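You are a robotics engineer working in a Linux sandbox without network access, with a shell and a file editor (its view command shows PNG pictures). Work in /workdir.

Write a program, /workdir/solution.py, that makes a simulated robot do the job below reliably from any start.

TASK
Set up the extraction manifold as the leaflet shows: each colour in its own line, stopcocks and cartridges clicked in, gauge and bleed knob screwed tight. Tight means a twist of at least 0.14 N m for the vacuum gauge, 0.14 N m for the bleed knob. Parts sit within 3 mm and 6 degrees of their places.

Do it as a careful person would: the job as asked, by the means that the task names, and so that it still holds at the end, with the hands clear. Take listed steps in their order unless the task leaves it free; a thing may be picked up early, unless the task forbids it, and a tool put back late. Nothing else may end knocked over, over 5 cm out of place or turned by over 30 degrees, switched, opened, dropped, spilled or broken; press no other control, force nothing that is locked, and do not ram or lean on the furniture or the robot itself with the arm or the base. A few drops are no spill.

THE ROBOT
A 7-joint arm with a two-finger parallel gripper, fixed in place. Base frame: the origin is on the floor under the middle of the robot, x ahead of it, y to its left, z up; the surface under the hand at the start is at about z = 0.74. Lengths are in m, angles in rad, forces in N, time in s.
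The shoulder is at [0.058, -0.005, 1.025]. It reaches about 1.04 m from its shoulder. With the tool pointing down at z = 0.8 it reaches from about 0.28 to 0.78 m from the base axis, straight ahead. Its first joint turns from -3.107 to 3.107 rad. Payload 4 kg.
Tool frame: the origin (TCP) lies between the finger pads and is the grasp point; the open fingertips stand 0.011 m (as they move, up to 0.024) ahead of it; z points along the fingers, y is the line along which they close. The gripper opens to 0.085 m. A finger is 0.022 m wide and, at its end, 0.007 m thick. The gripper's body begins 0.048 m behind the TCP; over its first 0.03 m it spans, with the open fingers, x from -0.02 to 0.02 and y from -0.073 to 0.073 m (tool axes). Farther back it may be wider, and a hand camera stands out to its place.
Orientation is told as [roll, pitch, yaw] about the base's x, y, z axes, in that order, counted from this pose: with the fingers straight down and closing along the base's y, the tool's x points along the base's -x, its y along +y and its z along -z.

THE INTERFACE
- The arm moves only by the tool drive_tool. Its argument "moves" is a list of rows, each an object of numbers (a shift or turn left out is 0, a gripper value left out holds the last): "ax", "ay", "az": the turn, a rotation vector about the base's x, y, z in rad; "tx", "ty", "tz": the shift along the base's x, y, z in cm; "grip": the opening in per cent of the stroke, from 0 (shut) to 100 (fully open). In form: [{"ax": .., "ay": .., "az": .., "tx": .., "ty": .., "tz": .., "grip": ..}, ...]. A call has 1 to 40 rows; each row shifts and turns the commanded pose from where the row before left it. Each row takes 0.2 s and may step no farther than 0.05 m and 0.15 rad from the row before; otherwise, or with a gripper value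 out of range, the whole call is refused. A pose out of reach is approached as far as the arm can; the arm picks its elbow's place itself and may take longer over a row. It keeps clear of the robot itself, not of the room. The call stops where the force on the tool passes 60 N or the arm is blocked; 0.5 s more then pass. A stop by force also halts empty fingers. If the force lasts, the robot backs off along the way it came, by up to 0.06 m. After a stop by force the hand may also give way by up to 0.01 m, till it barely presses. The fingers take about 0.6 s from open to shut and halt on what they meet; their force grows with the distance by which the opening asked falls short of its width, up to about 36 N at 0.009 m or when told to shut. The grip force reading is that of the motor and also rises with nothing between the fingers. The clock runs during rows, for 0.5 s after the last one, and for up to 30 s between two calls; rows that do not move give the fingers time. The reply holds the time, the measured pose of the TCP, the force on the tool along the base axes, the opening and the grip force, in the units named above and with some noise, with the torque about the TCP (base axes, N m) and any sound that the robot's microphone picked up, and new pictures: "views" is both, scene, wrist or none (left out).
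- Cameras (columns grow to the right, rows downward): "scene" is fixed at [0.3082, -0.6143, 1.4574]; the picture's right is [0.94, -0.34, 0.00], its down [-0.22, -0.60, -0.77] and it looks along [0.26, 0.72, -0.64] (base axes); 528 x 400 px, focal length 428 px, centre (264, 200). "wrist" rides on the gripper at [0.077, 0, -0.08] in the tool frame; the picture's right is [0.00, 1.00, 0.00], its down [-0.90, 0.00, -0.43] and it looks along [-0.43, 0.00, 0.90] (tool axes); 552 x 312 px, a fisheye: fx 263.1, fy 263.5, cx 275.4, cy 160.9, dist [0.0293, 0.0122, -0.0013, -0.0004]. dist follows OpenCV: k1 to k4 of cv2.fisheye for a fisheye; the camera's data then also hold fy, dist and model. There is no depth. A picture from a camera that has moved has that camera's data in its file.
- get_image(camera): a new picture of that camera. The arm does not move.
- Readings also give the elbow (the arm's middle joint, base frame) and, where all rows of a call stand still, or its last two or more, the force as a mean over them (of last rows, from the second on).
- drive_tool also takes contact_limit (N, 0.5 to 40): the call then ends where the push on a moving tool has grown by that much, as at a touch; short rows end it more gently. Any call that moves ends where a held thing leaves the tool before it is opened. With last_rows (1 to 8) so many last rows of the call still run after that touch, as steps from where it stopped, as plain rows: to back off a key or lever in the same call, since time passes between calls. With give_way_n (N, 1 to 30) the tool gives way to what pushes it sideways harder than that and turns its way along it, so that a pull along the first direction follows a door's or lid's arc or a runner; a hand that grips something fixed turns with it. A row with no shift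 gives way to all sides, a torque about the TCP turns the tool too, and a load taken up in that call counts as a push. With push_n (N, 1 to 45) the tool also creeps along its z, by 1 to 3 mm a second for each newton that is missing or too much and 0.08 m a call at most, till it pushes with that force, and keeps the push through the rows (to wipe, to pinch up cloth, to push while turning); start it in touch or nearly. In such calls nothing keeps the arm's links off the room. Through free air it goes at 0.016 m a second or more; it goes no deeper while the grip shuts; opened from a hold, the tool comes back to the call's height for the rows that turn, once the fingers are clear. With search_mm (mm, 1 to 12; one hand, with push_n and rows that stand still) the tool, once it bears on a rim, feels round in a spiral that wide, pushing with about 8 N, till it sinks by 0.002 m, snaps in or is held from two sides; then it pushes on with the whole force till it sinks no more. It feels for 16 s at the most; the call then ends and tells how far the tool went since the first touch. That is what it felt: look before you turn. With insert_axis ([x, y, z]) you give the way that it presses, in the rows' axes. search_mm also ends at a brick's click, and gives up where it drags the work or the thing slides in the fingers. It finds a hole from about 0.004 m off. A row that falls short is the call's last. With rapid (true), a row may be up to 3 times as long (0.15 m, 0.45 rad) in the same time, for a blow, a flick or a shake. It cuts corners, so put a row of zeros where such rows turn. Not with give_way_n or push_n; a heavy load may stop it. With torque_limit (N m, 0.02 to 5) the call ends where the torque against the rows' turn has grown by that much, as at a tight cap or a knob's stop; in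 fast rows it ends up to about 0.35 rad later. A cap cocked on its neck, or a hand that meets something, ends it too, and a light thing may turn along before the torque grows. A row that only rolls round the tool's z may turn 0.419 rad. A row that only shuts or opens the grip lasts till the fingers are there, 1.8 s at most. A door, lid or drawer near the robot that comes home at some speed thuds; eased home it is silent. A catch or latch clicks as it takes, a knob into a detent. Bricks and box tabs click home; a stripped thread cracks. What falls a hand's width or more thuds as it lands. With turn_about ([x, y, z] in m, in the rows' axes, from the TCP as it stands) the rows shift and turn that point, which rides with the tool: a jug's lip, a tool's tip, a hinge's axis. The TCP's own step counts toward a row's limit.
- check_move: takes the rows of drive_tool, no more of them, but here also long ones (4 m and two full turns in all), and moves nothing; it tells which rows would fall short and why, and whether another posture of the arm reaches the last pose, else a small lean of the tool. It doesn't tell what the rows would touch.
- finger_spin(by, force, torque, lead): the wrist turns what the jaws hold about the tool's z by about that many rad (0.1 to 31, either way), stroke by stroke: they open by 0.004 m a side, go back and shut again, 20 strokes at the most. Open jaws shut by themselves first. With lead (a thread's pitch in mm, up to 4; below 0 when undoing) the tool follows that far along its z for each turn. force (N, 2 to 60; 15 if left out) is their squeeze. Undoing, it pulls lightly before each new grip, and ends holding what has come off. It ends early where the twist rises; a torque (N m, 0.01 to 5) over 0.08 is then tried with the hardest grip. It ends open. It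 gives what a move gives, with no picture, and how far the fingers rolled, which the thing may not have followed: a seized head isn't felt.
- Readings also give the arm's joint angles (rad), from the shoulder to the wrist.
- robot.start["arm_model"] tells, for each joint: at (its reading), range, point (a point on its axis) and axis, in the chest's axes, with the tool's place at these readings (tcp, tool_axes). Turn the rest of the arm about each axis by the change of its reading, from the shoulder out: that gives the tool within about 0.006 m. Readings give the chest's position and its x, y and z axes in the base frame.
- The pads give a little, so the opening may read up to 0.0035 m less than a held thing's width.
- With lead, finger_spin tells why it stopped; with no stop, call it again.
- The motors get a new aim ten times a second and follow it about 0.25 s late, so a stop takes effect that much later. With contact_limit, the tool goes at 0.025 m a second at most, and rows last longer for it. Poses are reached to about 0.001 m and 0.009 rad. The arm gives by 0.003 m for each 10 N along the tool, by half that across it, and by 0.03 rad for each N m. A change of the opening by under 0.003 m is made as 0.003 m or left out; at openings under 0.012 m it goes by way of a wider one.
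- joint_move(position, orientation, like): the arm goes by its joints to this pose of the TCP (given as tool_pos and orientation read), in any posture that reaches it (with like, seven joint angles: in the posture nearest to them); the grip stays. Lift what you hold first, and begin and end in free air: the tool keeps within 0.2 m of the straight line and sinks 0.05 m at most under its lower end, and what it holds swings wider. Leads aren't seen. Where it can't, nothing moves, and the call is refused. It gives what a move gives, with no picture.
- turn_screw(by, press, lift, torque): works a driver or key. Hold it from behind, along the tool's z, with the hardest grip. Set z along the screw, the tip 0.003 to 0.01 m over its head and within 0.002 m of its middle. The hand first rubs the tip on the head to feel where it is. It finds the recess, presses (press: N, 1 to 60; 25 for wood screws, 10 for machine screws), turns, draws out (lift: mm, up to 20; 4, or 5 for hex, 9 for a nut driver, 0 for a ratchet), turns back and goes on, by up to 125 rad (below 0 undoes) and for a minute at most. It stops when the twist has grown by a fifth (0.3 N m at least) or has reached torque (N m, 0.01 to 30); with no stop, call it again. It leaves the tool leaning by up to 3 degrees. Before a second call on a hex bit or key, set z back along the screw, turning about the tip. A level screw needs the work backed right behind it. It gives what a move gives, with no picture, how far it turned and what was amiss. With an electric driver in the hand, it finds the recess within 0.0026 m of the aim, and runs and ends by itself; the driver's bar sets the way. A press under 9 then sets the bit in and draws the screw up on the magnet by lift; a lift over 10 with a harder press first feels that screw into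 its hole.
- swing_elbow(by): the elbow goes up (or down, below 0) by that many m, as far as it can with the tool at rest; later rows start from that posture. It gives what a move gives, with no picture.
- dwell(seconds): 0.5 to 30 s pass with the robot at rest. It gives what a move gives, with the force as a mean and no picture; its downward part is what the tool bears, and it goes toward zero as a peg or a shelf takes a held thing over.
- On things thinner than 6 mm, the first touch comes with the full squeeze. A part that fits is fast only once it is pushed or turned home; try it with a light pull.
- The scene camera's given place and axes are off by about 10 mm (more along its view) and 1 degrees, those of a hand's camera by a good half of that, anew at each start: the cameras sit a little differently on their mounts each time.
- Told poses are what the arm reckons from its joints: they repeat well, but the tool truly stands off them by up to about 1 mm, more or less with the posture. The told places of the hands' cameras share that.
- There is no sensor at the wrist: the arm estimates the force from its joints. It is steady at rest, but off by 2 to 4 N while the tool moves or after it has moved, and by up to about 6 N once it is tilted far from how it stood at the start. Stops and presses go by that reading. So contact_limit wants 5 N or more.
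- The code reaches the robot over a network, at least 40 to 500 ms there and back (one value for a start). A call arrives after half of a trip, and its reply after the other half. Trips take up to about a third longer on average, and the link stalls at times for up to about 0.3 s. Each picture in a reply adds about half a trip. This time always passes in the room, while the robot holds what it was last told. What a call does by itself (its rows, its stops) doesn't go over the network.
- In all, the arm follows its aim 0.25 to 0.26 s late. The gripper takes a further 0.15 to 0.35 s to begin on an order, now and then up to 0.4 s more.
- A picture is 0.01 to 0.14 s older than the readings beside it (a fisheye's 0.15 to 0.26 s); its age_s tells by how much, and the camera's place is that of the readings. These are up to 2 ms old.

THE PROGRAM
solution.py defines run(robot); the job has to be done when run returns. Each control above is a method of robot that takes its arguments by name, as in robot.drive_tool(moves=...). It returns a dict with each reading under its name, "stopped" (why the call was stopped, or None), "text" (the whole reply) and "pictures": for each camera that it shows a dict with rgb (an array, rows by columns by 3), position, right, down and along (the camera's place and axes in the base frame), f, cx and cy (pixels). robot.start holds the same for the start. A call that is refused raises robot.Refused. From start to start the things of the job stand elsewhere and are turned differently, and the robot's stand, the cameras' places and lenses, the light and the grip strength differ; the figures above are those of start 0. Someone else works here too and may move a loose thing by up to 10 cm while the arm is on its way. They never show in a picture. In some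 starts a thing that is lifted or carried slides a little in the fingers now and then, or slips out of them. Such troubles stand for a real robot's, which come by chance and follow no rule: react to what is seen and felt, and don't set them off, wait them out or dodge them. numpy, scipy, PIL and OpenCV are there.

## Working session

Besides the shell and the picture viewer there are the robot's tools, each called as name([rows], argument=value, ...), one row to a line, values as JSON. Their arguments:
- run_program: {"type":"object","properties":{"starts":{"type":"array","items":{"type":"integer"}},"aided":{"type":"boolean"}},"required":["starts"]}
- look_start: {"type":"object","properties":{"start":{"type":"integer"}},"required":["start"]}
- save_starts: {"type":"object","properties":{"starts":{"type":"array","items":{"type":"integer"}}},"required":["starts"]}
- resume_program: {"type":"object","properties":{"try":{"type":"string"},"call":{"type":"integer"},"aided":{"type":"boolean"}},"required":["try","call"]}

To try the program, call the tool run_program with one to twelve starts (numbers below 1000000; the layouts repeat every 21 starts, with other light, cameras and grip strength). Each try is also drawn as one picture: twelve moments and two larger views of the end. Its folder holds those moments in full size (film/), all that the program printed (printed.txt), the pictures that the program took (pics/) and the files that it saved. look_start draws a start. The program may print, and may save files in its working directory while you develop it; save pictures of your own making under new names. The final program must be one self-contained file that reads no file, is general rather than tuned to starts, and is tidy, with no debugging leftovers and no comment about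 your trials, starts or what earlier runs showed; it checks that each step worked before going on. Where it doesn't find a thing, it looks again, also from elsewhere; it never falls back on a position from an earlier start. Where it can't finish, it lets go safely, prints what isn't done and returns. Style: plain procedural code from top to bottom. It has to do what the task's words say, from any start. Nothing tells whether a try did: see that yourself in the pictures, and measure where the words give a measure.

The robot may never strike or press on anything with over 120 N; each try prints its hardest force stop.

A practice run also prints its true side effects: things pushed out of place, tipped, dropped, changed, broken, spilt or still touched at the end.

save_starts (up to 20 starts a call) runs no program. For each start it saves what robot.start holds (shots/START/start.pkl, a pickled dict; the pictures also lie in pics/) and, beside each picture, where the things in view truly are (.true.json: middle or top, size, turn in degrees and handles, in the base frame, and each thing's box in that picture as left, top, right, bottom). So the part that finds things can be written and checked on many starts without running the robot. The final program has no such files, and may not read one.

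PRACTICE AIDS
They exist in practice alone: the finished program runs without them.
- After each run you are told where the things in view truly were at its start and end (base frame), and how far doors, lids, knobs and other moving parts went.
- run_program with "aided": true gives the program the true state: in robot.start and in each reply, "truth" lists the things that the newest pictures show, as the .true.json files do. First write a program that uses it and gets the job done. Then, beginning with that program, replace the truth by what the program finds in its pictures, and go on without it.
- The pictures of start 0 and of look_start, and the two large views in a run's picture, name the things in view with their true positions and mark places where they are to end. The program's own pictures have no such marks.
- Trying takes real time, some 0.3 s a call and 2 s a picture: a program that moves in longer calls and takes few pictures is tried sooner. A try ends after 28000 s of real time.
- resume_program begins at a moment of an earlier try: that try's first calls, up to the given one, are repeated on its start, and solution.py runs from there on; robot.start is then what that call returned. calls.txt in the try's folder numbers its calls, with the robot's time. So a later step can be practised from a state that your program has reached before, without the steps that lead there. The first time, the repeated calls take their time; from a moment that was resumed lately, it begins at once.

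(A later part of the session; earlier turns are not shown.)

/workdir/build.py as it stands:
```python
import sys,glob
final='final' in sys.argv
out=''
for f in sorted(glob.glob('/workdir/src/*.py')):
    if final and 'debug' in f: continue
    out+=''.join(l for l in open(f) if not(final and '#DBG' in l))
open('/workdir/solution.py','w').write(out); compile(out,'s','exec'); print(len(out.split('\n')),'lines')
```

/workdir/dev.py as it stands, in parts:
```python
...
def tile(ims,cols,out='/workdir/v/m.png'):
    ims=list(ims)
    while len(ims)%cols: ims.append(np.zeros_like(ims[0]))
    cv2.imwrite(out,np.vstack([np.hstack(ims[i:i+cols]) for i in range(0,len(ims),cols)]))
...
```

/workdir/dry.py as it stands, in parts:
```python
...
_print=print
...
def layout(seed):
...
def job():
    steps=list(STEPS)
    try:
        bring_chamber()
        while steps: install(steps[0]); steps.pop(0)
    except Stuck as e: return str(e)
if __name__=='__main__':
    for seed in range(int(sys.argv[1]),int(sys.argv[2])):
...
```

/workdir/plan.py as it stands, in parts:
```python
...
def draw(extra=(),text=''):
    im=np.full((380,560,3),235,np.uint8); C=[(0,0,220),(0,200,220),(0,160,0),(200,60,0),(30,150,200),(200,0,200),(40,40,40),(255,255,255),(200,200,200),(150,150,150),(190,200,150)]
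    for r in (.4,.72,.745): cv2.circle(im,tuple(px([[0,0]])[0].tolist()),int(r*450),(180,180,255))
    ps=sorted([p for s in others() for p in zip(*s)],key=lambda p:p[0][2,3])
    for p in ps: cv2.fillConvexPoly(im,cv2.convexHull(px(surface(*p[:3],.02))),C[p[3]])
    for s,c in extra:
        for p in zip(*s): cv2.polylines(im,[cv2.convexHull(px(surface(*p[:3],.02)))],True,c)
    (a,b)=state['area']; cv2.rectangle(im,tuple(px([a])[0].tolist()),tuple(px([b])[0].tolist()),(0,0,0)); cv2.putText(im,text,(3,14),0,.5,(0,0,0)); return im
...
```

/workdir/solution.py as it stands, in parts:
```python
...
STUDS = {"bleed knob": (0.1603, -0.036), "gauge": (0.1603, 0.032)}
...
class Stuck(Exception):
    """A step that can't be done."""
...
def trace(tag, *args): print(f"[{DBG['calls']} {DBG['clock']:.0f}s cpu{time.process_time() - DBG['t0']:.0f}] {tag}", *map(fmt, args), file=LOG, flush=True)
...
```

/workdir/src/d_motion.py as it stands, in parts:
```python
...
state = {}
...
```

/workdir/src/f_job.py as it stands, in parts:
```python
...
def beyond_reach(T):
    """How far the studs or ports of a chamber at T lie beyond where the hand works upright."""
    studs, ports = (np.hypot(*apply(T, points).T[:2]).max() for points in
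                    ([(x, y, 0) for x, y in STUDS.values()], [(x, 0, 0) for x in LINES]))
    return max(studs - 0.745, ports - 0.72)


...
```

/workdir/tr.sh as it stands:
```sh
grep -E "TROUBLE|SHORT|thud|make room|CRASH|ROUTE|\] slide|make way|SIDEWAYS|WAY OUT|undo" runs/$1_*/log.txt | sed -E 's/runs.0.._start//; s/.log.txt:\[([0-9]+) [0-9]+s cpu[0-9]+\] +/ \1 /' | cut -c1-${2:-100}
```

run_program(starts=[5012,5013,5014,5015,5016,5017,5018,5019,5020,5036,5037,5038], aided=true)

```text
start 5012: the program ran to its end; ended at 2322 s after 846 calls; force stops 0; side effects: none; picture: runs/067_start5012/film.png
truly, at the start (base frame, m): glass vacuum chamber middle [0.628, -0.003, 0.794], turned -92.0 degrees; tube carrier middle [0.378, 0.236, 0.783], turned 16.0 degrees; chamber lid middle [0.434, -0.015, 0.76], turned -90.0 degrees; collection tube middle [0.621, 0.231, 0.784], turned -96.0 degrees; sample cup middle [0.474, -0.33, 0.764], turned -94.0 degrees; collection tube middle [0.631, 0.323, 0.784], turned -96.0 degrees; sample cup middle [0.526, -0.087, 0.764], turned 93.0 degrees; collection tube middle [0.616, 0.186, 0.784], turned -96.0 degrees; sample cup middle [0.347, -0.159, 0.764], turned -126.0 degrees; collection tube middle [0.626, 0.277, 0.784], turned -96.0 degrees; sample cup middle [0.347, -0.291, 0.764], turned -168.0 degrees; stopcock middle [0.57, -0.362, 0.748], turned -102.0 degrees; sorbent cartridge middle [0.569, 0.191, 0.779], turned -96.0 degrees; stopcock middle [0.649, -0.219, 0.746], turned 111.0 degrees; sorbent cartridge middle [0.574, 0.236, 0.779], turned -96.0 degrees; stopcock middle [0.646, -0.182, 0.746], turned 135.0 degrees
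truly, at the end (base frame, m): glass vacuum chamber middle [0.566, 0.043, 0.794], turned -56.0 degrees; tube carrier middle [0.54, 0.064, 0.794], turned -56.0 degrees; chamber lid middle [0.54, 0.064, 0.861], turned -56.0 degrees; collection tube middle [0.499, 0.124, 0.797], turned 169.0 degrees; sample cup middle [0.522, 0.089, 0.969], turned -105.0 degrees; collection tube middle [0.522, 0.091, 0.797], turned 169.0 degrees; sample cup middle [0.499, 0.123, 0.969], turned -112.0 degrees; collection tube middle [0.558, 0.038, 0.797], turned -160.0 degrees; sample cup middle [0.582, 0.003, 0.969], turned -152.0 degrees; collection tube middle [0.58, 0.005, 0.797], turned -175.0 degrees; sample cup middle [0.56, 0.038, 0.969], turned -119.0 degrees; stopcock middle [0.497, 0.121, 0.879], turned -56.0 degrees; sorbent cartridge middle [0.5, 0.123, 0.924], turned -132.0 degrees; stopcock middle [0.519, 0.088, 0.879], turned -56.0 degrees; sorbent cartridge middle [0.522, 0.09, 0.924], turned -176.0 degrees; stopcock middle [0.555, 0.035, 0.879], turned -56.0 degrees
The manifold is set up.

start 5013: the program ran to its end; ended at 3128 s after 1246 calls; force stops 0; side effects: none; picture: runs/067_start5013/film.png
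truly, at the start (base frame, m): glass vacuum chamber middle [0.589, 0.078, 0.794], turned -90.0 degrees; tube carrier middle [0.492, 0.371, 0.783], turned 89.0 degrees; chamber lid middle [0.418, 0.088, 0.76], turned -96.0 degrees; collection tube middle [0.683, 0.35, 0.784], turned -70.0 degrees; sample cup middle [0.669, -0.197, 0.764], turned -26.0 degrees; collection tube middle [0.652, 0.436, 0.784], turned -70.0 degrees; sample cup middle [0.345, -0.077, 0.764], turned 59.0 degrees; collection tube middle [0.699, 0.306, 0.784], turned -70.0 degrees; sample cup middle [0.414, -0.194, 0.764], turned 8.0 degrees; collection tube middle [0.668, 0.393, 0.784], turned -70.0 degrees; sample cup middle [0.594, -0.33, 0.754], turned 3.0 degrees; stopcock middle [0.679, 0.109, 0.746], turned -165.0 degrees; sorbent cartridge middle [0.654, 0.29, 0.779], turned -70.0 degrees; stopcock middle [0.505, -0.271, 0.746], turned 9.0 degrees; sorbent cartridge middle [0.638, 0.333, 0.779], turned -70.0 degrees; stopcock middle [0.501, -0.304, 0.746], turned 54.0 degrees
truly, at the end (base frame, m): glass vacuum chamber middle [0.589, 0.078, 0.794], turned -90.0 degrees; tube carrier middle [0.58, 0.11, 0.794], turned -90.0 degrees; chamber lid middle [0.58, 0.109, 0.861], turned -90.0 degrees; sample cup middle [0.58, 0.181, 0.969], turned 49.0 degrees; sample cup middle [0.58, 0.141, 0.969], turned 164.0 degrees; sample cup middle [0.579, 0.077, 0.969], turned 53.0 degrees; sample cup middle [0.579, 0.036, 0.969], turned -141.0 degrees; stopcock middle [0.576, 0.181, 0.879], turned -91.0 degrees; sorbent cartridge middle [0.58, 0.181, 0.924], turned -120.0 degrees; stopcock middle [0.576, 0.141, 0.879], turned -90.0 degrees; sorbent cartridge middle [0.58, 0.141, 0.924],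 turned -75.0 degrees; stopcock middle [0.576, 0.077, 0.879], turned -91.0 degrees; sorbent cartridge middle [0.579, 0.077, 0.924], turned -154.0 degrees; stopcock middle [0.576, 0.037, 0.879], turned -90.0 degrees; sorbent cartridge middle [0.579, 0.036, 0.924], turned -32.0 degrees; vacuum gauge middle [0.611, -0.05, 0.836], turned -76.0 degrees
Trouble while placing the chamber: it slipped out of the fingers.
Trouble with the bleed knob: it slipped out of the fingers.
Trouble with the bleed knob: it slipped out of the fingers.
Trouble with the stopcock of the red line: it slipped out of the fingers.
Trouble with the stopcock of the yellow line: it slipped out of the fingers.
Trouble with the stopcock of the yellow line: it slipped out of the fingers.
Trouble with the cup of the blue line: it slipped out of the fingers.
The manifold is set up.

start 5014: the program ran to its end; ended at 2036 s after 773 calls; force stops 0; side effects: none; picture: runs/067_start5014/film.png
truly, at the start (base frame, m): glass vacuum chamber middle [0.59, 0.061, 0.794], turned -92.0 degrees; tube carrier middle [0.387, 0.322, 0.783], turned 157.0 degrees; chamber lid middle [0.391, 0.027, 0.76], turned 175.0 degrees; collection tube middle [0.661, 0.339, 0.784], turned -62.0 degrees; sample cup middle [0.394, -0.351, 0.764], turned 58.0 degrees; collection tube middle [0.617, 0.42, 0.784], turned -62.0 degrees; sample cup middle [0.58, -0.131, 0.764], turned 16.0 degrees; collection tube middle [0.683, 0.298, 0.784], turned -62.0 degrees; sample cup middle [0.318, -0.133, 0.764], turned 72.0 degrees; collection tube middle [0.639, 0.379, 0.784], turned -62.0 degrees; sample cup middle [0.661, -0.427, 0.764], turned 143.0 degrees; stopcock middle [0.467, -0.341, 0.746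], turned 158.0 degrees; sorbent cartridge middle [0.641, 0.276, 0.779], turned -62.0 degrees; stopcock middle [0.462, -0.192, 0.746], turned 77.0 degrees; sorbent cartridge middle [0.619, 0.316, 0.779], turned -62.0 degrees; stopcock middle [0.438, -0.272, 0.746], turned 85.0 degrees
truly, at the end (base frame, m): glass vacuum chamber middle [0.59, 0.061, 0.794], turned -92.0 degrees; tube carrier middle [0.584, 0.092, 0.794], turned -92.0 degrees; chamber lid middle [0.583, 0.092, 0.861], turned -92.0 degrees; sample cup middle [0.58, 0.019, 0.969], turned 27.0 degrees; sample cup middle [0.581, 0.061, 0.969], turned 118.0 degrees; sample cup middle [0.584, 0.124, 0.969], turned 177.0 degrees; sample cup middle [0.585, 0.165, 0.969], turned 161.0 degrees; stopcock middle [0.582, 0.164, 0.879], turned -92.0 degrees; sorbent cartridge middle [0.585, 0.164, 0.924], turned -123.0 degrees; stopcock middle [0.581, 0.124, 0.879], turned -93.0 degrees; sorbent cartridge middle [0.584, 0.124, 0.924], turned -80.0 degrees; stopcock middle [0.578, 0.06, 0.879], turned -92.0 degrees; sorbent cartridge middle [0.581, 0.06, 0.924], turned -35.0 degrees; stopcock middle [0.576, 0.02, 0.879], turned -93.0 degrees; sorbent cartridge middle [0.58, 0.02, 0.924], turned -33.0 degrees; vacuum gauge middle [0.608, -0.069, 0.836], turned -24.0 degrees
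The manifold is set up.

start 5015: the program ran to its end; ended at 2012 s after 772 calls; force stops 0; side effects: none; picture: runs/067_start5015/film.png
truly, at the start (base frame, m): glass vacuum chamber middle [0.589, -0.122, 0.794], turned -90.0 degrees; tube carrier middle [0.55, 0.177, 0.783], turned 107.0 degrees; chamber lid middle [0.383, -0.218, 0.76], turned 154.0 degrees; collection tube middle [0.739, 0.133, 0.784], turned -116.0 degrees; sample cup middle [0.696, -0.112, 0.764], turned -166.0 degrees; collection tube middle [0.779, 0.215, 0.784], turned -116.0 degrees; sample cup middle [0.666, -0.508, 0.764], turned 67.0 degrees; collection tube middle [0.719, 0.091, 0.784], turned -116.0 degrees; sample cup middle [0.426, -0.518, 0.764], turned -133.0 degrees; collection tube middle [0.759, 0.174, 0.784], turned -116.0 degrees; sample cup middle [0.68, -0.317, 0.764], turned 0.0 degrees; stopcock middle [0.498, -0.401, 0.746], turned -35.0 degrees; sorbent cartridge middle [0.675, 0.112, 0.779], turned -116.0 degrees; stopcock middle [0.609, -0.345, 0.77], turned -74.0 degrees; sorbent cartridge middle [0.695, 0.153, 0.779], turned -116.0 degrees; stopcock middle [0.643, -0.301, 0.746], turned -33.0 degrees
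truly, at the end (base frame, m): glass vacuum chamber middle [0.573, -0.085, 0.794], turned -117.0 degrees; tube carrier middle [0.579, -0.054, 0.794], turned -117.0 degrees; chamber lid middle [0.579, -0.053, 0.861], turned -116.0 degrees; sample cup middle [0.566, -0.082, 0.969], turned -177.0 degrees; sample cup middle [0.594, -0.025, 0.969], turned 161.0 degrees; sample cup middle [0.612, 0.011, 0.969], turned -55.0 degrees; collection tube middle [0.547, -0.119, 0.797], turned -71.0 degrees; sample cup middle [0.547, -0.118, 0.969], turned -11.0 degrees; sorbent cartridge middle [0.611, 0.011, 0.924], turned -146.0 degrees; stopcock middle [0.59, -0.023, 0.879], turned -116.0 degrees; sorbent cartridge middle [0.594, -0.025, 0.924], turned -101.0 degrees; stopcock middle [0.544, -0.116, 0.879], turned -117.0 degrees; sorbent cartridge middle [0.547, -0.118, 0.924], turned -87.0 degrees; vacuum gauge middle [0.537, -0.21, 0.836], turned -92.0 degrees; bleed knob middle [0.476, -0.18, 0.835], turned -68.0 degrees
Trouble with the lid: it slipped out of the fingers.
Trouble with the lid: the arm stopped short (stopped in row 5: the force on the tool changed by as much as was
The manifold is set up.

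start 5016: the program ran to its end; ended at 2123 s after 804 calls; force stops 0; side effects: none; picture: runs/067_start5016/film.png
truly, at the start (base frame, m): glass vacuum chamber middle [0.764, 0.146, 0.794], turned -85.0 degrees; tube carrier middle [0.399, 0.196, 0.783], turned -169.0 degrees; chamber lid middle [0.478, -0.008, 0.76], turned -100.0 degrees; collection tube middle [0.633, 0.173, 0.784], turned -90.0 degrees; sample cup middle [0.357, -0.361, 0.764], turned -40.0 degrees; collection tube middle [0.633, 0.265, 0.784], turned -90.0 degrees; sample cup middle [0.484, -0.402, 0.764], turned -5.0 degrees; collection tube middle [0.634, 0.127, 0.784], turned -90.0 degrees; sample cup middle [0.631, -0.236, 0.764], turned -173.0 degrees; collection tube middle [0.633, 0.219, 0.784], turned -90.0 degrees; sample cup middle [0.494, -0.19, 0.764], turned -9.0 degrees; stopcock middle [0.649, -0.555, 0.746], turned 78.0 degrees; sorbent cartridge middle [0.586, 0.127, 0.779], turned -90.0 degrees; stopcock middle [0.48, -0.46, 0.746], turned 16.0 degrees; sorbent cartridge middle [0.585, 0.173, 0.779], turned -90.0 degrees; stopcock middle [0.664, -0.469, 0.746], turned -12.0 degrees
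truly, at the end (base frame, m): glass vacuum chamber middle [0.647, -0.043, 0.794], turned -117.0 degrees; tube carrier middle [0.651, -0.012, 0.794], turned -117.0 degrees; chamber lid middle [0.653, -0.011, 0.861], turned -117.0 degrees; sample cup middle [0.62, -0.074, 0.969], turned 68.0 degrees; sample cup middle [0.638, -0.039, 0.969], turned 44.0 degrees; sample cup middle [0.686, 0.053, 0.969], turned -109.0 degrees; collection tube middle [0.618, -0.076, 0.797], turned -42.0 degrees; sample cup middle [0.668, 0.018, 0.969], turned 144.0 degrees; stopcock middle [0.683, 0.055, 0.879], turned -117.0 degrees; sorbent cartridge middle [0.686, 0.053, 0.924], turned 169.0 degrees; stopcock middle [0.665, 0.019, 0.879], turned -117.0 degrees; sorbent cartridge middle [0.668, 0.018, 0.924], turned -116.0 degrees; stopcock middle [0.635, -0.038, 0.879], turned -117.0 degrees; sorbent cartridge middle [0.639, -0.039, 0.924], turned -28.0 degrees; stopcock middle [0.617, -0.073, 0.879], turned -118.0 degrees; sorbent cartridge middle [0.62, -0.075, 0.924], turned -87.0 degrees
The manifold is set up.

start 5017: the program ran to its end; ended at 2077 s after 757 calls; force stops 0; side effects: none; picture: runs/067_start5017/film.png
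truly, at the start (base frame, m): glass vacuum chamber middle [0.619, 0.036, 0.794], turned -91.0 degrees; tube carrier middle [0.784, 0.293, 0.783], turned 101.0 degrees; chamber lid middle [0.385, 0.065, 0.76], turned 176.0 degrees; collection tube middle [0.578, 0.312, 0.784], turned -71.0 degrees; sample cup middle [0.669, -0.194, 0.77], turned 48.0 degrees; collection tube middle [0.548, 0.399, 0.784], turned -71.0 degrees; sample cup middle [0.327, -0.327, 0.764], turned -94.0 degrees; collection tube middle [0.593, 0.269, 0.784], turned -71.0 degrees; sample cup middle [0.514, -0.235, 0.764], turned 121.0 degrees; collection tube middle [0.563, 0.356, 0.784], turned -71.0 degrees; sample cup middle [0.494, -0.293, 0.764], turned 51.0 degrees; stopcock middle [0.346, -0.062, 0.746], turned 152.0 degrees; sorbent cartridge middle [0.548, 0.253, 0.779], turned -71.0 degrees; stopcock middle [0.453, -0.215, 0.746], turned 114.0 degrees; sorbent cartridge middle [0.533, 0.296, 0.779], turned -71.0 degrees; stopcock middle [0.491, -0.056, 0.746], turned 61.0 degrees
truly, at the end (base frame, m): glass vacuum chamber middle [0.619, 0.036, 0.794], turned -91.0 degrees; tube carrier middle [0.611, 0.067, 0.794], turned -90.0 degrees; chamber lid middle [0.61, 0.068, 0.861], turned -91.0 degrees; sample cup middle [0.609, -0.004, 0.969], turned 77.0 degrees; sample cup middle [0.61, 0.035, 0.969], turned -49.0 degrees; sample cup middle [0.611, 0.1, 0.969], turned -120.0 degrees; sample cup middle [0.611, 0.139, 0.969], turned 124.0 degrees; stopcock middle [0.607, 0.14, 0.879], turned -90.0 degrees; sorbent cartridge middle [0.611, 0.14, 0.924], turned -136.0 degrees; stopcock middle [0.607, 0.1, 0.879], turned -91.0 degrees; sorbent cartridge middle [0.61, 0.1, 0.924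], turned -76.0 degrees; stopcock middle [0.606, 0.036, 0.879], turned -91.0 degrees; sorbent cartridge middle [0.61, 0.036, 0.924], turned -150.0 degrees; stopcock middle [0.605, -0.004, 0.879], turned -90.0 degrees; sorbent cartridge middle [0.609, -0.004, 0.924], turned -166.0 degrees; vacuum gauge middle [0.641, -0.093, 0.836], turned 129.0 degrees
The manifold is set up.

start 5018: the program ran to its end; ended at 2453 s after 898 calls; force stops 0; side effects: none; picture: runs/067_start5018/film.png
truly, at the start (base frame, m): glass vacuum chamber middle [0.716, 0.192, 0.794], turned 0.0 degrees; tube carrier middle [0.384, 0.38, 0.783], turned -125.0 degrees; chamber lid middle [0.394, 0.173, 0.76], turned -156.0 degrees; collection tube middle [0.599, 0.426, 0.784], turned -78.0 degrees; sample cup middle [0.337, -0.048, 0.764], turned 146.0 degrees; collection tube middle [0.579, 0.516, 0.784], turned -78.0 degrees; sample cup middle [0.469, -0.078, 0.764], turned -102.0 degrees; collection tube middle [0.609, 0.381, 0.784], turned -78.0 degrees; sample cup middle [0.654, -0.006, 0.764], turned 87.0 degrees; collection tube middle [0.589, 0.471, 0.784], turned -78.0 degrees; sample cup middle [0.676, -0.216, 0.764], turned -23.0 degrees; stopcock middle [0.578, 0.076, 0.746], turned 56.0 degrees; sorbent cartridge middle [0.562, 0.371, 0.779], turned -78.0 degrees; stopcock middle [0.689, -0.177, 0.746], turned -75.0 degrees; sorbent cartridge middle [0.552, 0.416, 0.779], turned -78.0 degrees; stopcock middle [0.642, -0.308, 0.746], turned 52.0 degrees
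truly, at the end (base frame, m): glass vacuum chamber middle [0.561, 0.186, 0.794], turned -1.0 degrees; tube carrier middle [0.53, 0.178, 0.794], turned -1.0 degrees; chamber lid middle [0.529, 0.177, 0.861], turned -1.0 degrees; sample cup middle [0.601, 0.176, 0.969], turned 161.0 degrees; sample cup middle [0.562, 0.177, 0.969], turned -72.0 degrees; sample cup middle [0.458, 0.179, 0.969], turned 116.0 degrees; sample cup middle [0.497, 0.177, 0.969], turned 111.0 degrees; stopcock middle [0.457, 0.175, 0.879], turned -1.0 degrees; sorbent cartridge middle [0.457, 0.179, 0.924], turned -125.0 degrees; stopcock middle [0.497, 0.174, 0.879], turned -1.0 degrees; sorbent cartridge middle [0.497, 0.177, 0.924], turned -127.0 degrees; stopcock middle [0.561, 0.173, 0.879], turned -1.0 degrees; sorbent cartridge middle [0.561, 0.176, 0.924], turned -17.0 degrees; stopcock middle [0.601, 0.172, 0.879], turned -2.0 degrees; sorbent cartridge middle [0.601, 0.176, 0.924], turned -106.0 degrees; vacuum gauge middle [0.69, 0.207, 0.836], turned -71.0 degrees
The manifold is set up.

start 5019: the program ran to its end; ended at 2242 s after 884 calls; force stops 0; side effects: none; picture: runs/067_start5019/film.png
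truly, at the start (base frame, m): glass vacuum chamber middle [0.71, 0.253, 0.794], turned -5.0 degrees; tube carrier middle [0.412, 0.443, 0.783], turned 34.0 degrees; chamber lid middle [0.4, 0.221, 0.76], turned -104.0 degrees; collection tube middle [0.609, 0.431, 0.784], turned -91.0 degrees; sample cup middle [0.482, -0.249, 0.764], turned -78.0 degrees; collection tube middle [0.611, 0.523, 0.784], turned -91.0 degrees; sample cup middle [0.357, -0.059, 0.764], turned -176.0 degrees; collection tube middle [0.608, 0.385, 0.784], turned -91.0 degrees; sample cup middle [0.507, 0.013, 0.764], turned 62.0 degrees; collection tube middle [0.61, 0.477, 0.784], turned -91.0 degrees; sample cup middle [0.597, -0.285, 0.764], turned 108.0 degrees; stopcock middle [0.662, -0.04, 0.746], turned -13.0 degrees; sorbent cartridge middle [0.56, 0.386, 0.779], turned -91.0 degrees; stopcock middle [0.599, 0.015, 0.746], turned 122.0 degrees; sorbent cartridge middle [0.561, 0.432, 0.779], turned -91.0 degrees; stopcock middle [0.615, -0.225, 0.746], turned -94.0 degrees
truly, at the end (base frame, m): glass vacuum chamber middle [0.574, 0.187, 0.794], turned 53.0 degrees; tube carrier middle [0.562, 0.155, 0.794], turned 53.0 degrees; chamber lid middle [0.562, 0.157, 0.861], turned 53.0 degrees; sample cup middle [0.543, 0.132, 0.969], turned 6.0 degrees; sample cup middle [0.581, 0.183, 0.969], turned -139.0 degrees; sample cup middle [0.519, 0.1, 0.969], turned -170.0 degrees; sample cup middle [0.605, 0.215, 0.969], turned 116.0 degrees; stopcock middle [0.521, 0.098, 0.879], turned 52.0 degrees; sorbent cartridge middle [0.518, 0.1, 0.924], turned -130.0 degrees; stopcock middle [0.545, 0.129, 0.879], turned 52.0 degrees; sorbent cartridge middle [0.542, 0.132, 0.924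], turned -115.0 degrees; sorbent cartridge middle [0.581, 0.183, 0.924], turned -125.0 degrees; vacuum gauge middle [0.634, 0.303, 0.836], turned -165.0 degrees; bleed knob middle [0.688, 0.262, 0.835], turned 26.0 degrees
Trouble with the stopcock of the blue line: it slipped out of the fingers.
The manifold is set up.

start 5020: the program ran to its end; ended at 2998 s after 994 calls; force stops 0; side effects: none; picture: runs/067_start5020/film.png
truly, at the start (base frame, m): glass vacuum chamber middle [0.625, 0.134, 0.794], turned 93.0 degrees; tube carrier middle [0.423, 0.336, 0.783], turned 97.0 degrees; chamber lid middle [0.414, 0.141, 0.76], turned 16.0 degrees; collection tube middle [0.671, 0.412, 0.784], turned -79.0 degrees; sample cup middle [0.43, -0.087, 0.764], turned 36.0 degrees; collection tube middle [0.653, 0.502, 0.784], turned -79.0 degrees; sample cup middle [0.516, -0.172, 0.764], turned 167.0 degrees; collection tube middle [0.68, 0.367, 0.784], turned -79.0 degrees; sample cup middle [0.638, -0.277, 0.764], turned -160.0 degrees; collection tube middle [0.662, 0.457, 0.784], turned -79.0 degrees; sample cup middle [0.598, -0.373, 0.764], turned 24.0 degrees; stopcock middle [0.659, -0.029, 0.746], turned 47.0 degrees; sorbent cartridge middle [0.633, 0.358, 0.779], turned -79.0 degrees; stopcock middle [0.534, -0.096, 0.746], turned 26.0 degrees; sorbent cartridge middle [0.624, 0.403, 0.779], turned -79.0 degrees; stopcock middle [0.439, -0.002, 0.746], turned -59.0 degrees
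truly, at the end (base frame, m): glass vacuum chamber middle [0.623, 0.144, 0.794], turned 92.0 degrees; tube carrier middle [0.633, 0.114, 0.794], turned 92.0 degrees; chamber lid middle [0.633, 0.114, 0.861], turned 92.0 degrees; collection tube middle [0.635, 0.043, 0.797], turned 121.0 degrees; sample cup middle [0.633, 0.146, 0.969], turned 67.0 degrees; sample cup middle [0.634, 0.083, 0.969], turned -101.0 degrees; sample cup middle [0.636, 0.042, 0.969], turned -113.0 degrees; sample cup middle [0.631, 0.186, 0.969], turned 55.0 degrees; stopcock middle [0.639, 0.042, 0.879], turned 91.0 degrees; sorbent cartridge middle [0.636, 0.042, 0.924], turned -135.0 degrees; stopcock middle [0.638, 0.082, 0.879], turned 91.0 degrees; sorbent cartridge middle [0.634, 0.082, 0.924], turned -78.0 degrees; stopcock middle [0.636, 0.146, 0.879], turned 92.0 degrees; sorbent cartridge middle [0.632, 0.146, 0.924], turned -132.0 degrees; stopcock middle [0.634, 0.186, 0.879], turned 92.0 degrees; sorbent cartridge middle [0.631, 0.186, 0.924], turned -43.0 degrees
Trouble with the gauge: it slipped out of the fingers.
Trouble with the stopcock of the blue line: it slipped out of the fingers.
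Trouble with the stopcock of the blue line: it slipped out of the fingers.
The manifold is set up.

start 5036: the program ran to its end; ended at 2075 s after 790 calls; force stops 0; side effects: none; picture: runs/067_start5036/film.png
truly, at the start (base frame, m): glass vacuum chamber middle [0.589, -0.122, 0.794], turned -90.0 degrees; tube carrier middle [0.55, 0.177, 0.783], turned 107.0 degrees; chamber lid middle [0.383, -0.218, 0.76], turned 154.0 degrees; collection tube middle [0.739, 0.133, 0.784], turned -116.0 degrees; sample cup middle [0.696, -0.112, 0.764], turned -166.0 degrees; collection tube middle [0.779, 0.215, 0.784], turned -116.0 degrees; sample cup middle [0.666, -0.508, 0.764], turned 67.0 degrees; collection tube middle [0.719, 0.091, 0.784], turned -116.0 degrees; sample cup middle [0.426, -0.518, 0.764], turned -133.0 degrees; collection tube middle [0.759, 0.174, 0.784], turned -116.0 degrees; sample cup middle [0.68, -0.317, 0.764], turned 0.0 degrees; stopcock middle [0.498, -0.401, 0.746], turned -35.0 degrees; sorbent cartridge middle [0.675, 0.112, 0.779], turned -116.0 degrees; stopcock middle [0.609, -0.345, 0.77], turned -74.0 degrees; sorbent cartridge middle [0.695, 0.153, 0.779], turned -116.0 degrees; stopcock middle [0.643, -0.301, 0.746], turned -33.0 degrees
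truly, at the end (base frame, m): glass vacuum chamber middle [0.61, -0.107, 0.794], turned -116.0 degrees; tube carrier middle [0.616, -0.076, 0.794], turned -116.0 degrees; chamber lid middle [0.616, -0.075, 0.861], turned -116.0 degrees; sample cup middle [0.648, -0.01, 0.969], turned -131.0 degrees; sample cup middle [0.603, -0.104, 0.969], turned 124.0 degrees; sample cup middle [0.584, -0.14, 0.969], turned -84.0 degrees; collection tube middle [0.584, -0.141, 0.797], turned -70.0 degrees; sample cup middle [0.63, -0.047, 0.969], turned -10.0 degrees; stopcock middle [0.644, -0.009, 0.879], turned -116.0 degrees; sorbent cartridge middle [0.648, -0.01, 0.924], turned -145.0 degrees; stopcock middle [0.627, -0.045, 0.879], turned -116.0 degrees; sorbent cartridge middle [0.63, -0.046, 0.924], turned -100.0 degrees; stopcock middle [0.599, -0.103, 0.879], turned -115.0 degrees; sorbent cartridge middle [0.603, -0.104, 0.924], turned -160.0 degrees; stopcock middle [0.582, -0.139, 0.879], turned -116.0 degrees; sorbent cartridge middle [0.584, -0.14, 0.924], turned -87.0 degrees
Trouble with the carrier: it slipped out of the fingers.
The manifold is set up.

start 5037: the program ran to its end; ended at 2312 s after 933 calls; force stops 0; side effects: none; picture: runs/067_start5037/film.png
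truly, at the start (base frame, m): glass vacuum chamber middle [0.764, 0.146, 0.794], turned -85.0 degrees; tube carrier middle [0.399, 0.196, 0.783], turned -169.0 degrees; chamber lid middle [0.478, -0.008, 0.76], turned -100.0 degrees; collection tube middle [0.633, 0.173, 0.784], turned -90.0 degrees; sample cup middle [0.357, -0.361, 0.764], turned -40.0 degrees; collection tube middle [0.633, 0.265, 0.784], turned -90.0 degrees; sample cup middle [0.484, -0.402, 0.764], turned -5.0 degrees; collection tube middle [0.634, 0.127, 0.784], turned -90.0 degrees; sample cup middle [0.631, -0.236, 0.764], turned -173.0 degrees; collection tube middle [0.633, 0.219, 0.784], turned -90.0 degrees; sample cup middle [0.494, -0.19, 0.764], turned -9.0 degrees; stopcock middle [0.649, -0.555, 0.746], turned 78.0 degrees; sorbent cartridge middle [0.586, 0.127, 0.779], turned -90.0 degrees; stopcock middle [0.48, -0.46, 0.746], turned 16.0 degrees; sorbent cartridge middle [0.585, 0.173, 0.779], turned -90.0 degrees; stopcock middle [0.664, -0.469, 0.746], turned -12.0 degrees
truly, at the end (base frame, m): glass vacuum chamber middle [0.65, -0.043, 0.794], turned -117.0 degrees; tube carrier middle [0.655, -0.011, 0.794], turned -117.0 degrees; chamber lid middle [0.657, -0.01, 0.861], turned -117.0 degrees; sample cup middle [0.625, -0.074, 0.969], turned 68.0 degrees; sample cup middle [0.643, -0.039, 0.969], turned -170.0 degrees; sample cup middle [0.69, 0.054, 0.969], turned -109.0 degrees; sample cup middle [0.672, 0.018, 0.969], turned 143.0 degrees; stopcock middle [0.686, 0.056, 0.879], turned -116.0 degrees; sorbent cartridge middle [0.689, 0.054, 0.924], turned 169.0 degrees; stopcock middle [0.668, 0.02, 0.879], turned -118.0 degrees; sorbent cartridge middle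 [0.672, 0.018, 0.924], turned -116.0 degrees; stopcock middle [0.621, -0.073, 0.879], turned -119.0 degrees; sorbent cartridge middle [0.624, -0.074, 0.924], turned -87.0 degrees; vacuum gauge middle [0.611, -0.167, 0.836], turned -11.0 degrees; bleed knob middle [0.551, -0.136, 0.835], turned 25.0 degrees
Trouble with the stopcock of the yellow line: it slipped out of the fingers.
Trouble with the stopcock of the yellow line: the fingers missed it.
The manifold is set up.

start 5038: the program ran to its end; ended at 2053 s after 760 calls; force stops 0; side effects: none; picture: runs/067_start5038/film.png
truly, at the start (base frame, m): glass vacuum chamber middle [0.619, 0.036, 0.794], turned -91.0 degrees; tube carrier middle [0.784, 0.293, 0.783], turned 101.0 degrees; chamber lid middle [0.385, 0.065, 0.76], turned 176.0 degrees; collection tube middle [0.578, 0.312, 0.784], turned -71.0 degrees; sample cup middle [0.669, -0.194, 0.77], turned 48.0 degrees; collection tube middle [0.548, 0.399, 0.784], turned -71.0 degrees; sample cup middle [0.327, -0.327, 0.764], turned -94.0 degrees; collection tube middle [0.593, 0.269, 0.784], turned -71.0 degrees; sample cup middle [0.514, -0.235, 0.764], turned 121.0 degrees; collection tube middle [0.563, 0.356, 0.784], turned -71.0 degrees; sample cup middle [0.494, -0.293, 0.764], turned 51.0 degrees; stopcock middle [0.346, -0.062, 0.746], turned 152.0 degrees; sorbent cartridge middle [0.548, 0.253, 0.779], turned -71.0 degrees; stopcock middle [0.453, -0.215, 0.746], turned 114.0 degrees; sorbent cartridge middle [0.533, 0.296, 0.779], turned -71.0 degrees; stopcock middle [0.491, -0.056, 0.746], turned 61.0 degrees
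truly, at the end (base frame, m): glass vacuum chamber middle [0.619, 0.036, 0.794], turned -91.0 degrees; tube carrier middle [0.612, 0.067, 0.794], turned -91.0 degrees; chamber lid middle [0.61, 0.068, 0.861], turned -91.0 degrees; sample cup middle [0.611, 0.036, 0.969], turned 2.0 degrees; sample cup middle [0.61, -0.003, 0.969], turned 41.0 degrees; sample cup middle [0.612, 0.14, 0.969], turned -165.0 degrees; sample cup middle [0.612, 0.101, 0.969], turned 169.0 degrees; stopcock middle [0.608, 0.14, 0.879], turned -91.0 degrees; sorbent cartridge middle [0.612, 0.14, 0.924], turned -136.0 degrees; stopcock middle [0.607, 0.1, 0.879], turned -91.0 degrees; sorbent cartridge middle [0.611, 0.1, 0.924], turned -76.0 degrees; stopcock middle [0.606, 0.036, 0.879], turned -92.0 degrees; sorbent cartridge middle [0.61, 0.036, 0.924], turned -136.0 degrees; stopcock middle [0.606, -0.004, 0.879], turned -91.0 degrees; sorbent cartridge middle [0.609, -0.004, 0.924], turned -166.0 degrees; vacuum gauge middle [0.641, -0.093, 0.836], turned 113.0 degrees
The manifold is set up.
```

```bash
cd /workdir; pgrep -af dry.py; wc -l dry_a.txt dry_b.txt; grep -h -v " ok " dry_a.txt dry_b.txt | cut -c1-260; echo; cat dry_a.txt dry_b.txt | awk '$2=="ok"{gsub("s","",$3); if($3>90) print}' | cut -c1-200
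```

```text
  77 dry_a.txt
  89 dry_b.txt
 166 total
20 FAIL chamber: there is no room to take hold of it 11s {"TROUBLE ('chamber',)": 12}

197 ok 92 {'make way': 1, 'slide': 1, 'make room': 1}
```

```bash
cd /workdir && sh tr.sh 067 | cut -c1-200 | head -70
```

```text
5012 69 make way ('lid',) 4 [0.56 0.03] -1.835
5012 90 slide 7 [0.62 0.03] -1.594 [0.54 0.07] -0.994 [0.02 0.04 0.11]
5013 67 make room early [('stopcock', 0)]
5013 83 HEARD ['heard: thud']
5013 83 TROUBLE ('chamber',) it slipped out of the fingers
5013 89 make room early [('stopcock', 0)]
5013 348 TROUBLE ('bleed knob',) it slipped out of the fingers
5013 448 TROUBLE ('bleed knob',) it slipped out of the fingers
5013 581 TROUBLE ('stopcock', 0) it slipped out of the fingers
5013 695 TROUBLE ('stopcock', 1) it slipped out of the fingers
5013 769 TROUBLE ('stopcock', 1) it slipped out of the fingers
5013 1172 TROUBLE ('cup', 3) it slipped out of the fingers
5015 59 slide 5 [ 0.58 -0.09] -1.571 [ 0.58 -0.05] -2.051 [0.02 0.04 0.11]
5015 233 TROUBLE ('lid',) it slipped out of the fingers
5015 249 SHORT [ 38.6  -21.43  79.15] [ 38.65 -21.49  78.73] [ 0.  0. -1.] [-0.57  0.59  0.02  2.03 
5015 249 TROUBLE ('lid',) the arm stopped short (stopped in row 5: the force on the tool changed by 
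5016 64 slide 11 [0.75 0.18] -1.474 [ 0.65 -0.02] -2.074 [ 0.02 -0.04  0.11]
5017 61 make room early [('stopcock', 2)]
5018 105 make way ('lid',) 9 [0.52 0.18] 0.007
5018 127 slide 9 [0.68 0.18] 0.008 [0.52 0.18] 0.008 [ 0.02 -0.04  0.11]
5018 143 make room early [('stopcock', 0)]
5019 61 slide 10 [0.68 0.25] -0.088 [0.56 0.15] 0.992 [ 0.02 -0.04  0.11]
5019 76 make room early [('stopcock', 1)]
5019 572 HEARD ['heard: thud']
5019 572 TROUBLE ('stopcock', 3) it slipped out of the fingers
5020 61 slide 2 [0.64 0.1 ] 1.630 [0.64 0.12] 1.630 [0.02 0.04 0.11]
5020 76 make room early [('stopcock', 0), ('stopcock', 3)]
5020 105 make room early [('stopcock', 3)]
5020 360 TROUBLE ('gauge',) it slipped out of the fingers
5020 655 TROUBLE ('stopcock', 3) it slipped out of the fingers
5020 703 ROUTE margin -0.006
5020 714 HEARD ['heard: thud']
5020 714 TROUBLE ('stopcock', 3) it slipped out of the fingers
5020 738 ROUTE margin -0.002
5036 59 slide 5 [ 0.58 -0.09] -1.570 [ 0.62 -0.07] -2.050 [0.02 0.04 0.11]
5036 74 make room early [('stopcock', 2)]
5036 115 TROUBLE ('carrier',) it slipped out of the fingers
5037 63 slide 11 [0.75 0.18] -1.476 [ 0.65 -0.02] -2.076 [ 0.02 -0.04  0.11]
5037 151 ROUTE margin -0.005
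5037 152 ROUTE margin -0.001
5037 428 TROUBLE ('stopcock', 1) it slipped out of the fingers
5037 458 TROUBLE ('stopcock', 1) the fingers missed it
5037 487 WAY OUT [-0.02  0.01  0.  ]
5037 727 ROUTE margin -0.002
5038 61 make room early [('stopcock', 2)]
```

```bash
cd /workdir && python3 lg.py 067_start5015 222 275 | cut -c1-200; echo; python3 lg.py 067_start5037 410 490 | cut -c1-160 | head -50
```

```text
224 confirm #89 lid 0.86 d -0.1,-0.2,0.0 r 0.0,0.0,-0.1 T:-0.8,-0.7,0.5 0.1deg
224 confirm #90 lid 0.90 d 0.1,0.2,0.0 r 0.0,0.0,-0.0 T:-0.7,-0.5,0.5 0.1deg
224 grip ('lid',) (9, False)
227 recheck #91 lid 0.85 d -0.0,-0.0,-0.1 r 0.0,0.0,-0.0 T:-0.7,-0.5,0.4 0.1deg
231 grasp lid gap 0.0219 force 41.800 off [-0.86 -0.66 -0.05]
232 LOW 26 [ 0.    0.   -0.01]
233 STOP stopped in row 5: the held thing left the tool; the commanded pose is now the measured one [-1.2, -0.1, 0.0]
233 SAID Trouble with the lid: it slipped out of the fingers.
233 TROUBLE ('lid',) it slipped out of the fingers
239 confirm #92 chamber 0.63 d -0.6,0.4,0.0 r 0.0,0.0,0.2 T:-0.2,-0.1,0.0 0.6deg
239 confirm #93 chamber 0.75 d 0.3,-0.3,0.0 r 0.0,0.0,-0.1 T:-0.0,-0.4,0.0 0.5deg
243 confirm #94 lid 0.86 d 5.1,4.2,0.0 r -0.0,0.0,1.6 T:-0.4,-0.0,0.5 -0.3deg
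243 confirm #95 lid 0.89 d 0.1,0.2,0.0 r 0.0,0.0,0.0 T:-0.3,0.1,0.5 -0.3deg
243 grip ('lid',) (6, False)
246 recheck #96 lid 0.82 d -0.2,0.0,-0.2 r 0.0,-0.0,-0.0 T:-0.5,0.2,0.3 -0.3deg
249 SHORT [ 38.6  -21.43  79.15] [ 38.65 -21.49  78.73] [ 0.  0. -1.] [-0.57  0.59  0.02  2.03 -0.03  0.52 -0.96] [-0.58  0.6   0.    2.03 -0.    0.51 -0.99] "0.2549, -0.
249 SAID Trouble with the lid: the arm stopped short (stopped in row 5: the force on the tool changed by as much as was asked; the commanded pose now lies on the row's li
249 TROUBLE ('lid',) the arm stopped short (stopped in row 5: the force on the tool changed by as much as was asked; the commanded pose now lies on the row's line, as far
256 confirm #97 chamber 0.59 d -0.3,0.8,0.0 r 0.0,0.0,0.3 T:-0.2,0.4,0.0 0.8deg
256 confirm #98 chamber 0.72 d 0.5,-0.6,0.0 r 0.0,0.0,-0.3 T:0.1,-0.1,0.0 0.5deg
260 confirm #99 lid 0.80 d 0.0,0.1,0.0 r 0.0,0.0,0.0 T:-0.5,0.3,0.5 -0.3deg
260 confirm #100 lid 0.87 d -0.1,-0.0,0.0 r 0.0,0.0,-0.0 T:-0.6,0.2,0.5 -0.3deg
260 grip ('lid',) (9, False)
263 recheck #101 lid 0.82 d -0.1,-0.2,-0.1 r -0.0,0.0,-0.0 T:-0.7,-0.0,0.4 -0.4deg
267 grasp lid gap 0.0219 force 40.500 off [-0.4  -0.47 -0.05]
268 LOW 26 [ 0.   -0.   -0.01]
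271 hold #102 lid 0.71 d -0.4,-0.6,0.3 r -0.5,-0.3,-5.1 T:-0.3,-0.1,0.4 0.4deg
273 hold #103 lid 0.65 d 0.0,-0.3,0.5 r -0.4,-0.2,-5.0 T:-0.2,0.0,0.1 -0.5deg tilt1
275 seat lid left 0.3 F [0.2, -0.8, -1.8] touch

417 confirm #128 stopcock1 0.74 d 0.9,-0.0,0.5 r 0.9,0.0,-0.4 T:0.3,-0.7,-0.2 -0.5deg tilt90
417 confirm #129 stopcock1 0.79 d 0.1,0.1,-0.1 r 0.7,1.2,-0.4 T:0.3,-0.6,-0.2 -0.8deg tilt90
417 grip ('stopcock', 1) (0, False)
422 recheck #130 stopcock1 0.77 d 0.6,0.3,0.1 r -0.0,-0.0,0.0 T:0.9,-0.2,-0.2 -0.8deg tilt90
426 grasp stopcock1 gap 0.0112 force 33.300 off [ 0.15  0.65 -1.01]
427 LOW 30 [0.   0.   0.02]
428 STOP stopped in row 7: the held thing left the tool; the commanded pose is now the measured one [-1.5, -0.6, -0.6]
428 SAID Trouble with the stopcock of the yellow line: it slipped out of the fingers.
428 TROUBLE ('stopcock', 1) it slipped out of the fingers
437 confirm #131 stopcock1 0.00 d 0.0,0.0,0.0 r -0.0,-0.0,-0.0 T:none
444 seek #132 stopcock1 0.80 d 25.7,53.9,-0.2 r 119.4,66.4,-17.4 at 0.524 -0.403 0.747 -167 lying T:0.4,-0.9,-0.4 0.5deg tilt90
449 confirm #133 stopcock1 0.61 d 0.6,-0.5,0.4 r 40.1,7.5,-1.1 T:0.9,-1.0,2.0 -0.3deg tilt90
449 confirm #134 stopcock1 0.73 d -1.1,0.1,-0.3 r -38.0,-7.1,0.7 T:-0.1,-1.1,-0.3 0.2deg tilt90
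449 grip ('stopcock', 1) (123, True)
452 recheck #135 stopcock1 0.65 d 0.2,0.0,-0.1 r 0.0,0.0,0.0 T:0.0,-1.1,-0.4 0.2deg tilt90
456 STOP stopped in row 1: the held thing left the tool; the commanded pose is now the measured one [0.8, 0.9, 0.9]
458 grasp stopcock1 gap 0.0073 force 0.100 off [ 0.26 -0.58 -0.44]
458 SAID Trouble with the stopcock of the yellow line: the fingers missed it.
458 TROUBLE ('stopcock', 1) the fingers missed it
466 confirm #136 stopcock1 0.13 d -28.6,-20.0,-0.5 r 98.0,-104.6,-63.0 T:16.3,-1.7,4.4 179.3deg tilt90
473 seek #137 stopcock1 0.61 d -36.9,13.9,0.3 r 115.6,122.6,10.1 at 0.487 -0.390 0.747 -98 lying T:4.1,-2.4,3.0 7.3deg tilt90
478 confirm #138 stopcock1 0.57 d 3.4,-0.5,0.2 r -26.3,-115.5,-5.9 T:-0.8,-1.0,2.6 -1.2deg tilt90
478 confirm #139 stopcock1 0.63 d 0.5,-0.1,-0.2 r -14.8,-46.1,0.1 T:-0.3,-1.1,-0.3 -0.9deg tilt90
478 grip ('stopcock', 1) (94, True)
487 grasp stopcock1 gap 0.0356 force 19.800 off [-0.37 -0.33 -0.85]
487 WAY OUT [-0.02  0.01  0.  ]
489 LOW 23 [0.   0.   0.05]
```

```bash
cd /workdir && cat > dry2.py <<'EOF'
from dry import *
import dry
src=open('plan.py').read(); exec(src[src.index('def px'):src.index("if __name__")])
ims=[]
for seed in map(int,sys.argv[1:]):
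    layout(seed); a=draw(text=str(seed)); r=job(); dry._print(seed,r,LOGS[:6],beyond_reach(state['things']['chamber',])); LOGS.clear()
    ims+=[a,draw(text='end')]
tile(ims,2)
EOF
OMP_NUM_THREADS=1 python3 dry2.py 20
```

```text
20 chamber: there is no room to take hold of it ['SAID Trouble while placing the chamber: there is no room to take hold of it.', "TROUBLE ('chamber',) there is no room to take hold of it", 'SAID Trouble while placing the chamber: there is no room to take hold of it.', "TROUBLE ('chamber',) there is no room to take hold of it", 'SAID Trouble while placing the chamber: there is no room to take hold of it.', "TROUBLE ('chamber',) there is no room to take hold of it"] 0.14322411822162195
```

View /workdir/v/m.png

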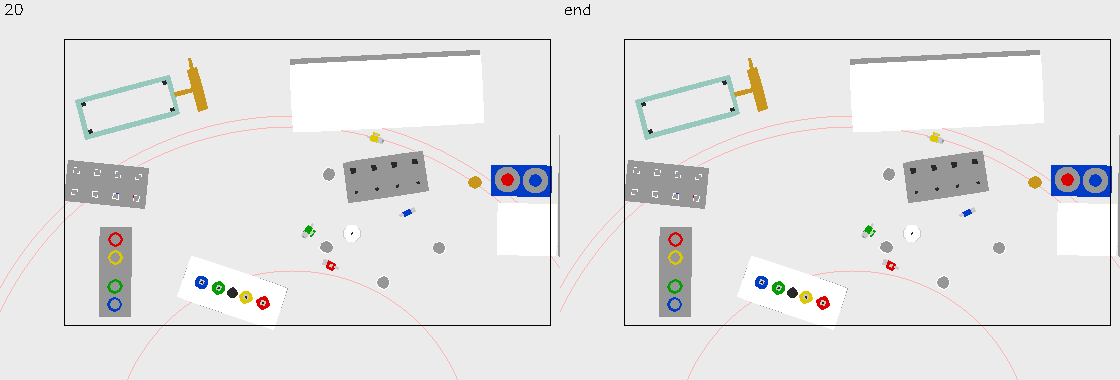

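View /workdir/start0/pics/000_scene.png

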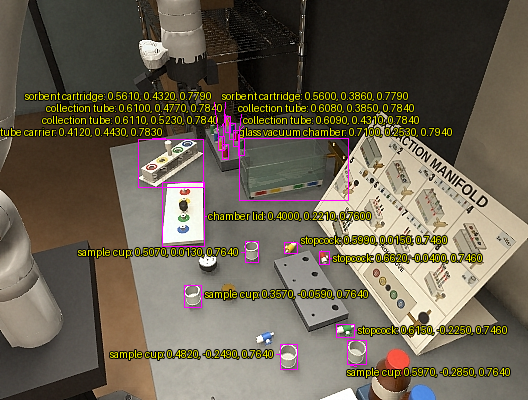

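```bash
cd /workdir && cat shots/0/pics/000_scene.true.json 2>/dev/null | head -c 900; ls shots/0 shots/0/pics start0/pics
```

```text
{"time_s": 0.0, "things": [{"name": "glass vacuum chamber", "centre": [0.71, 0.253, 0.794], "size": [0.279, 0.118, 0.108], "yaw": -5.0, "tilt": 0, "foot_top_z": [0.74, 0.848], "box": [239, 138, 348, 200]}, {"name": "tube carrier", "centre": [0.412, 0.443, 0.783], "size": [0.197, 0.069, 0.086], "yaw": 34.0, "tilt": 0, "foot_top_z": [0.74, 0.826], "box": [138, 139, 203, 187]}, {"name": "chamber lid", "centre": [0.4, 0.221, 0.76], "size": [0.224, 0.096, 0.041], "yaw": -104.0, "tilt": 0, "foot_top_z": [0.74, 0.781], "box": [162, 182, 204, 246]}, {"name": "collection tube", "centre": [0.609, 0.431, 0.784], "size": [0.016, 0.016, 0.08], "yaw": -91.0, "tilt": 0, "foot_top_z": [0.744, 0.824], "box": [233, 130, 239, 146]}, {"name": "sample cup", "centre": [0.482, -0.249, 0.764], "size": [0.029, 0.029, 0.048], "yaw": -78.0, "tilt": 0, "foot_top_z": [0.74, 0.788], "box": [280, 344, 297, 369]}, {"nashots/0:
pics
start.pkl

shots/0/pics:
000_scene.json
000_scene.png
000_scene.true.json
000_wrist.json
000_wrist.png
000_wrist.true.json

start0/pics:
000_scene.json
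000_scene.png
000_wrist.json
000_wrist.png
```

```bash
cd /workdir && python3 build.py && cat >> solution.py <<'EOF'


_call2, FAKED = call, set()
def call(control, **a):
    reply = _call2(control, **a)
    if control == "finger_spin":
        trace("   TEXT", repr(reply["text"][-420:]))
        key = tuple(n for n in state["on"] if n[0] in STUDS)[-1:]
        if a["by"] > 0 and key not in FAKED:
            FAKED.add(key)
            reply = dict(reply, stopped="rose to the torque")
    return reply
_install = install
def install(name):
    if name[0] == "stopcock": raise Stuck("end of the experiment")
    _install(name)
EOF
tail -n 3 dry_a.txt dry_b.txt; grep -h -v " ok " dry_a.txt dry_b.txt | cut -c1-200
```

```text
2014 lines
==> dry_a.txt <==
85 ok 17s {'slide': 1}
86 ok 16s {'slide': 1}
87 ok 27s {'slide': 1, 'make room': 2}

==> dry_b.txt <==
217 ok 56s {'slide': 1, 'make room': 3}
218 ok 24s {'slide': 1, 'make room': 1}
219 ok 22s {'slide': 1, 'make room': 1}
20 FAIL chamber: there is no room to take hold of it 11s {"TROUBLE ('chamber',)": 12}
```

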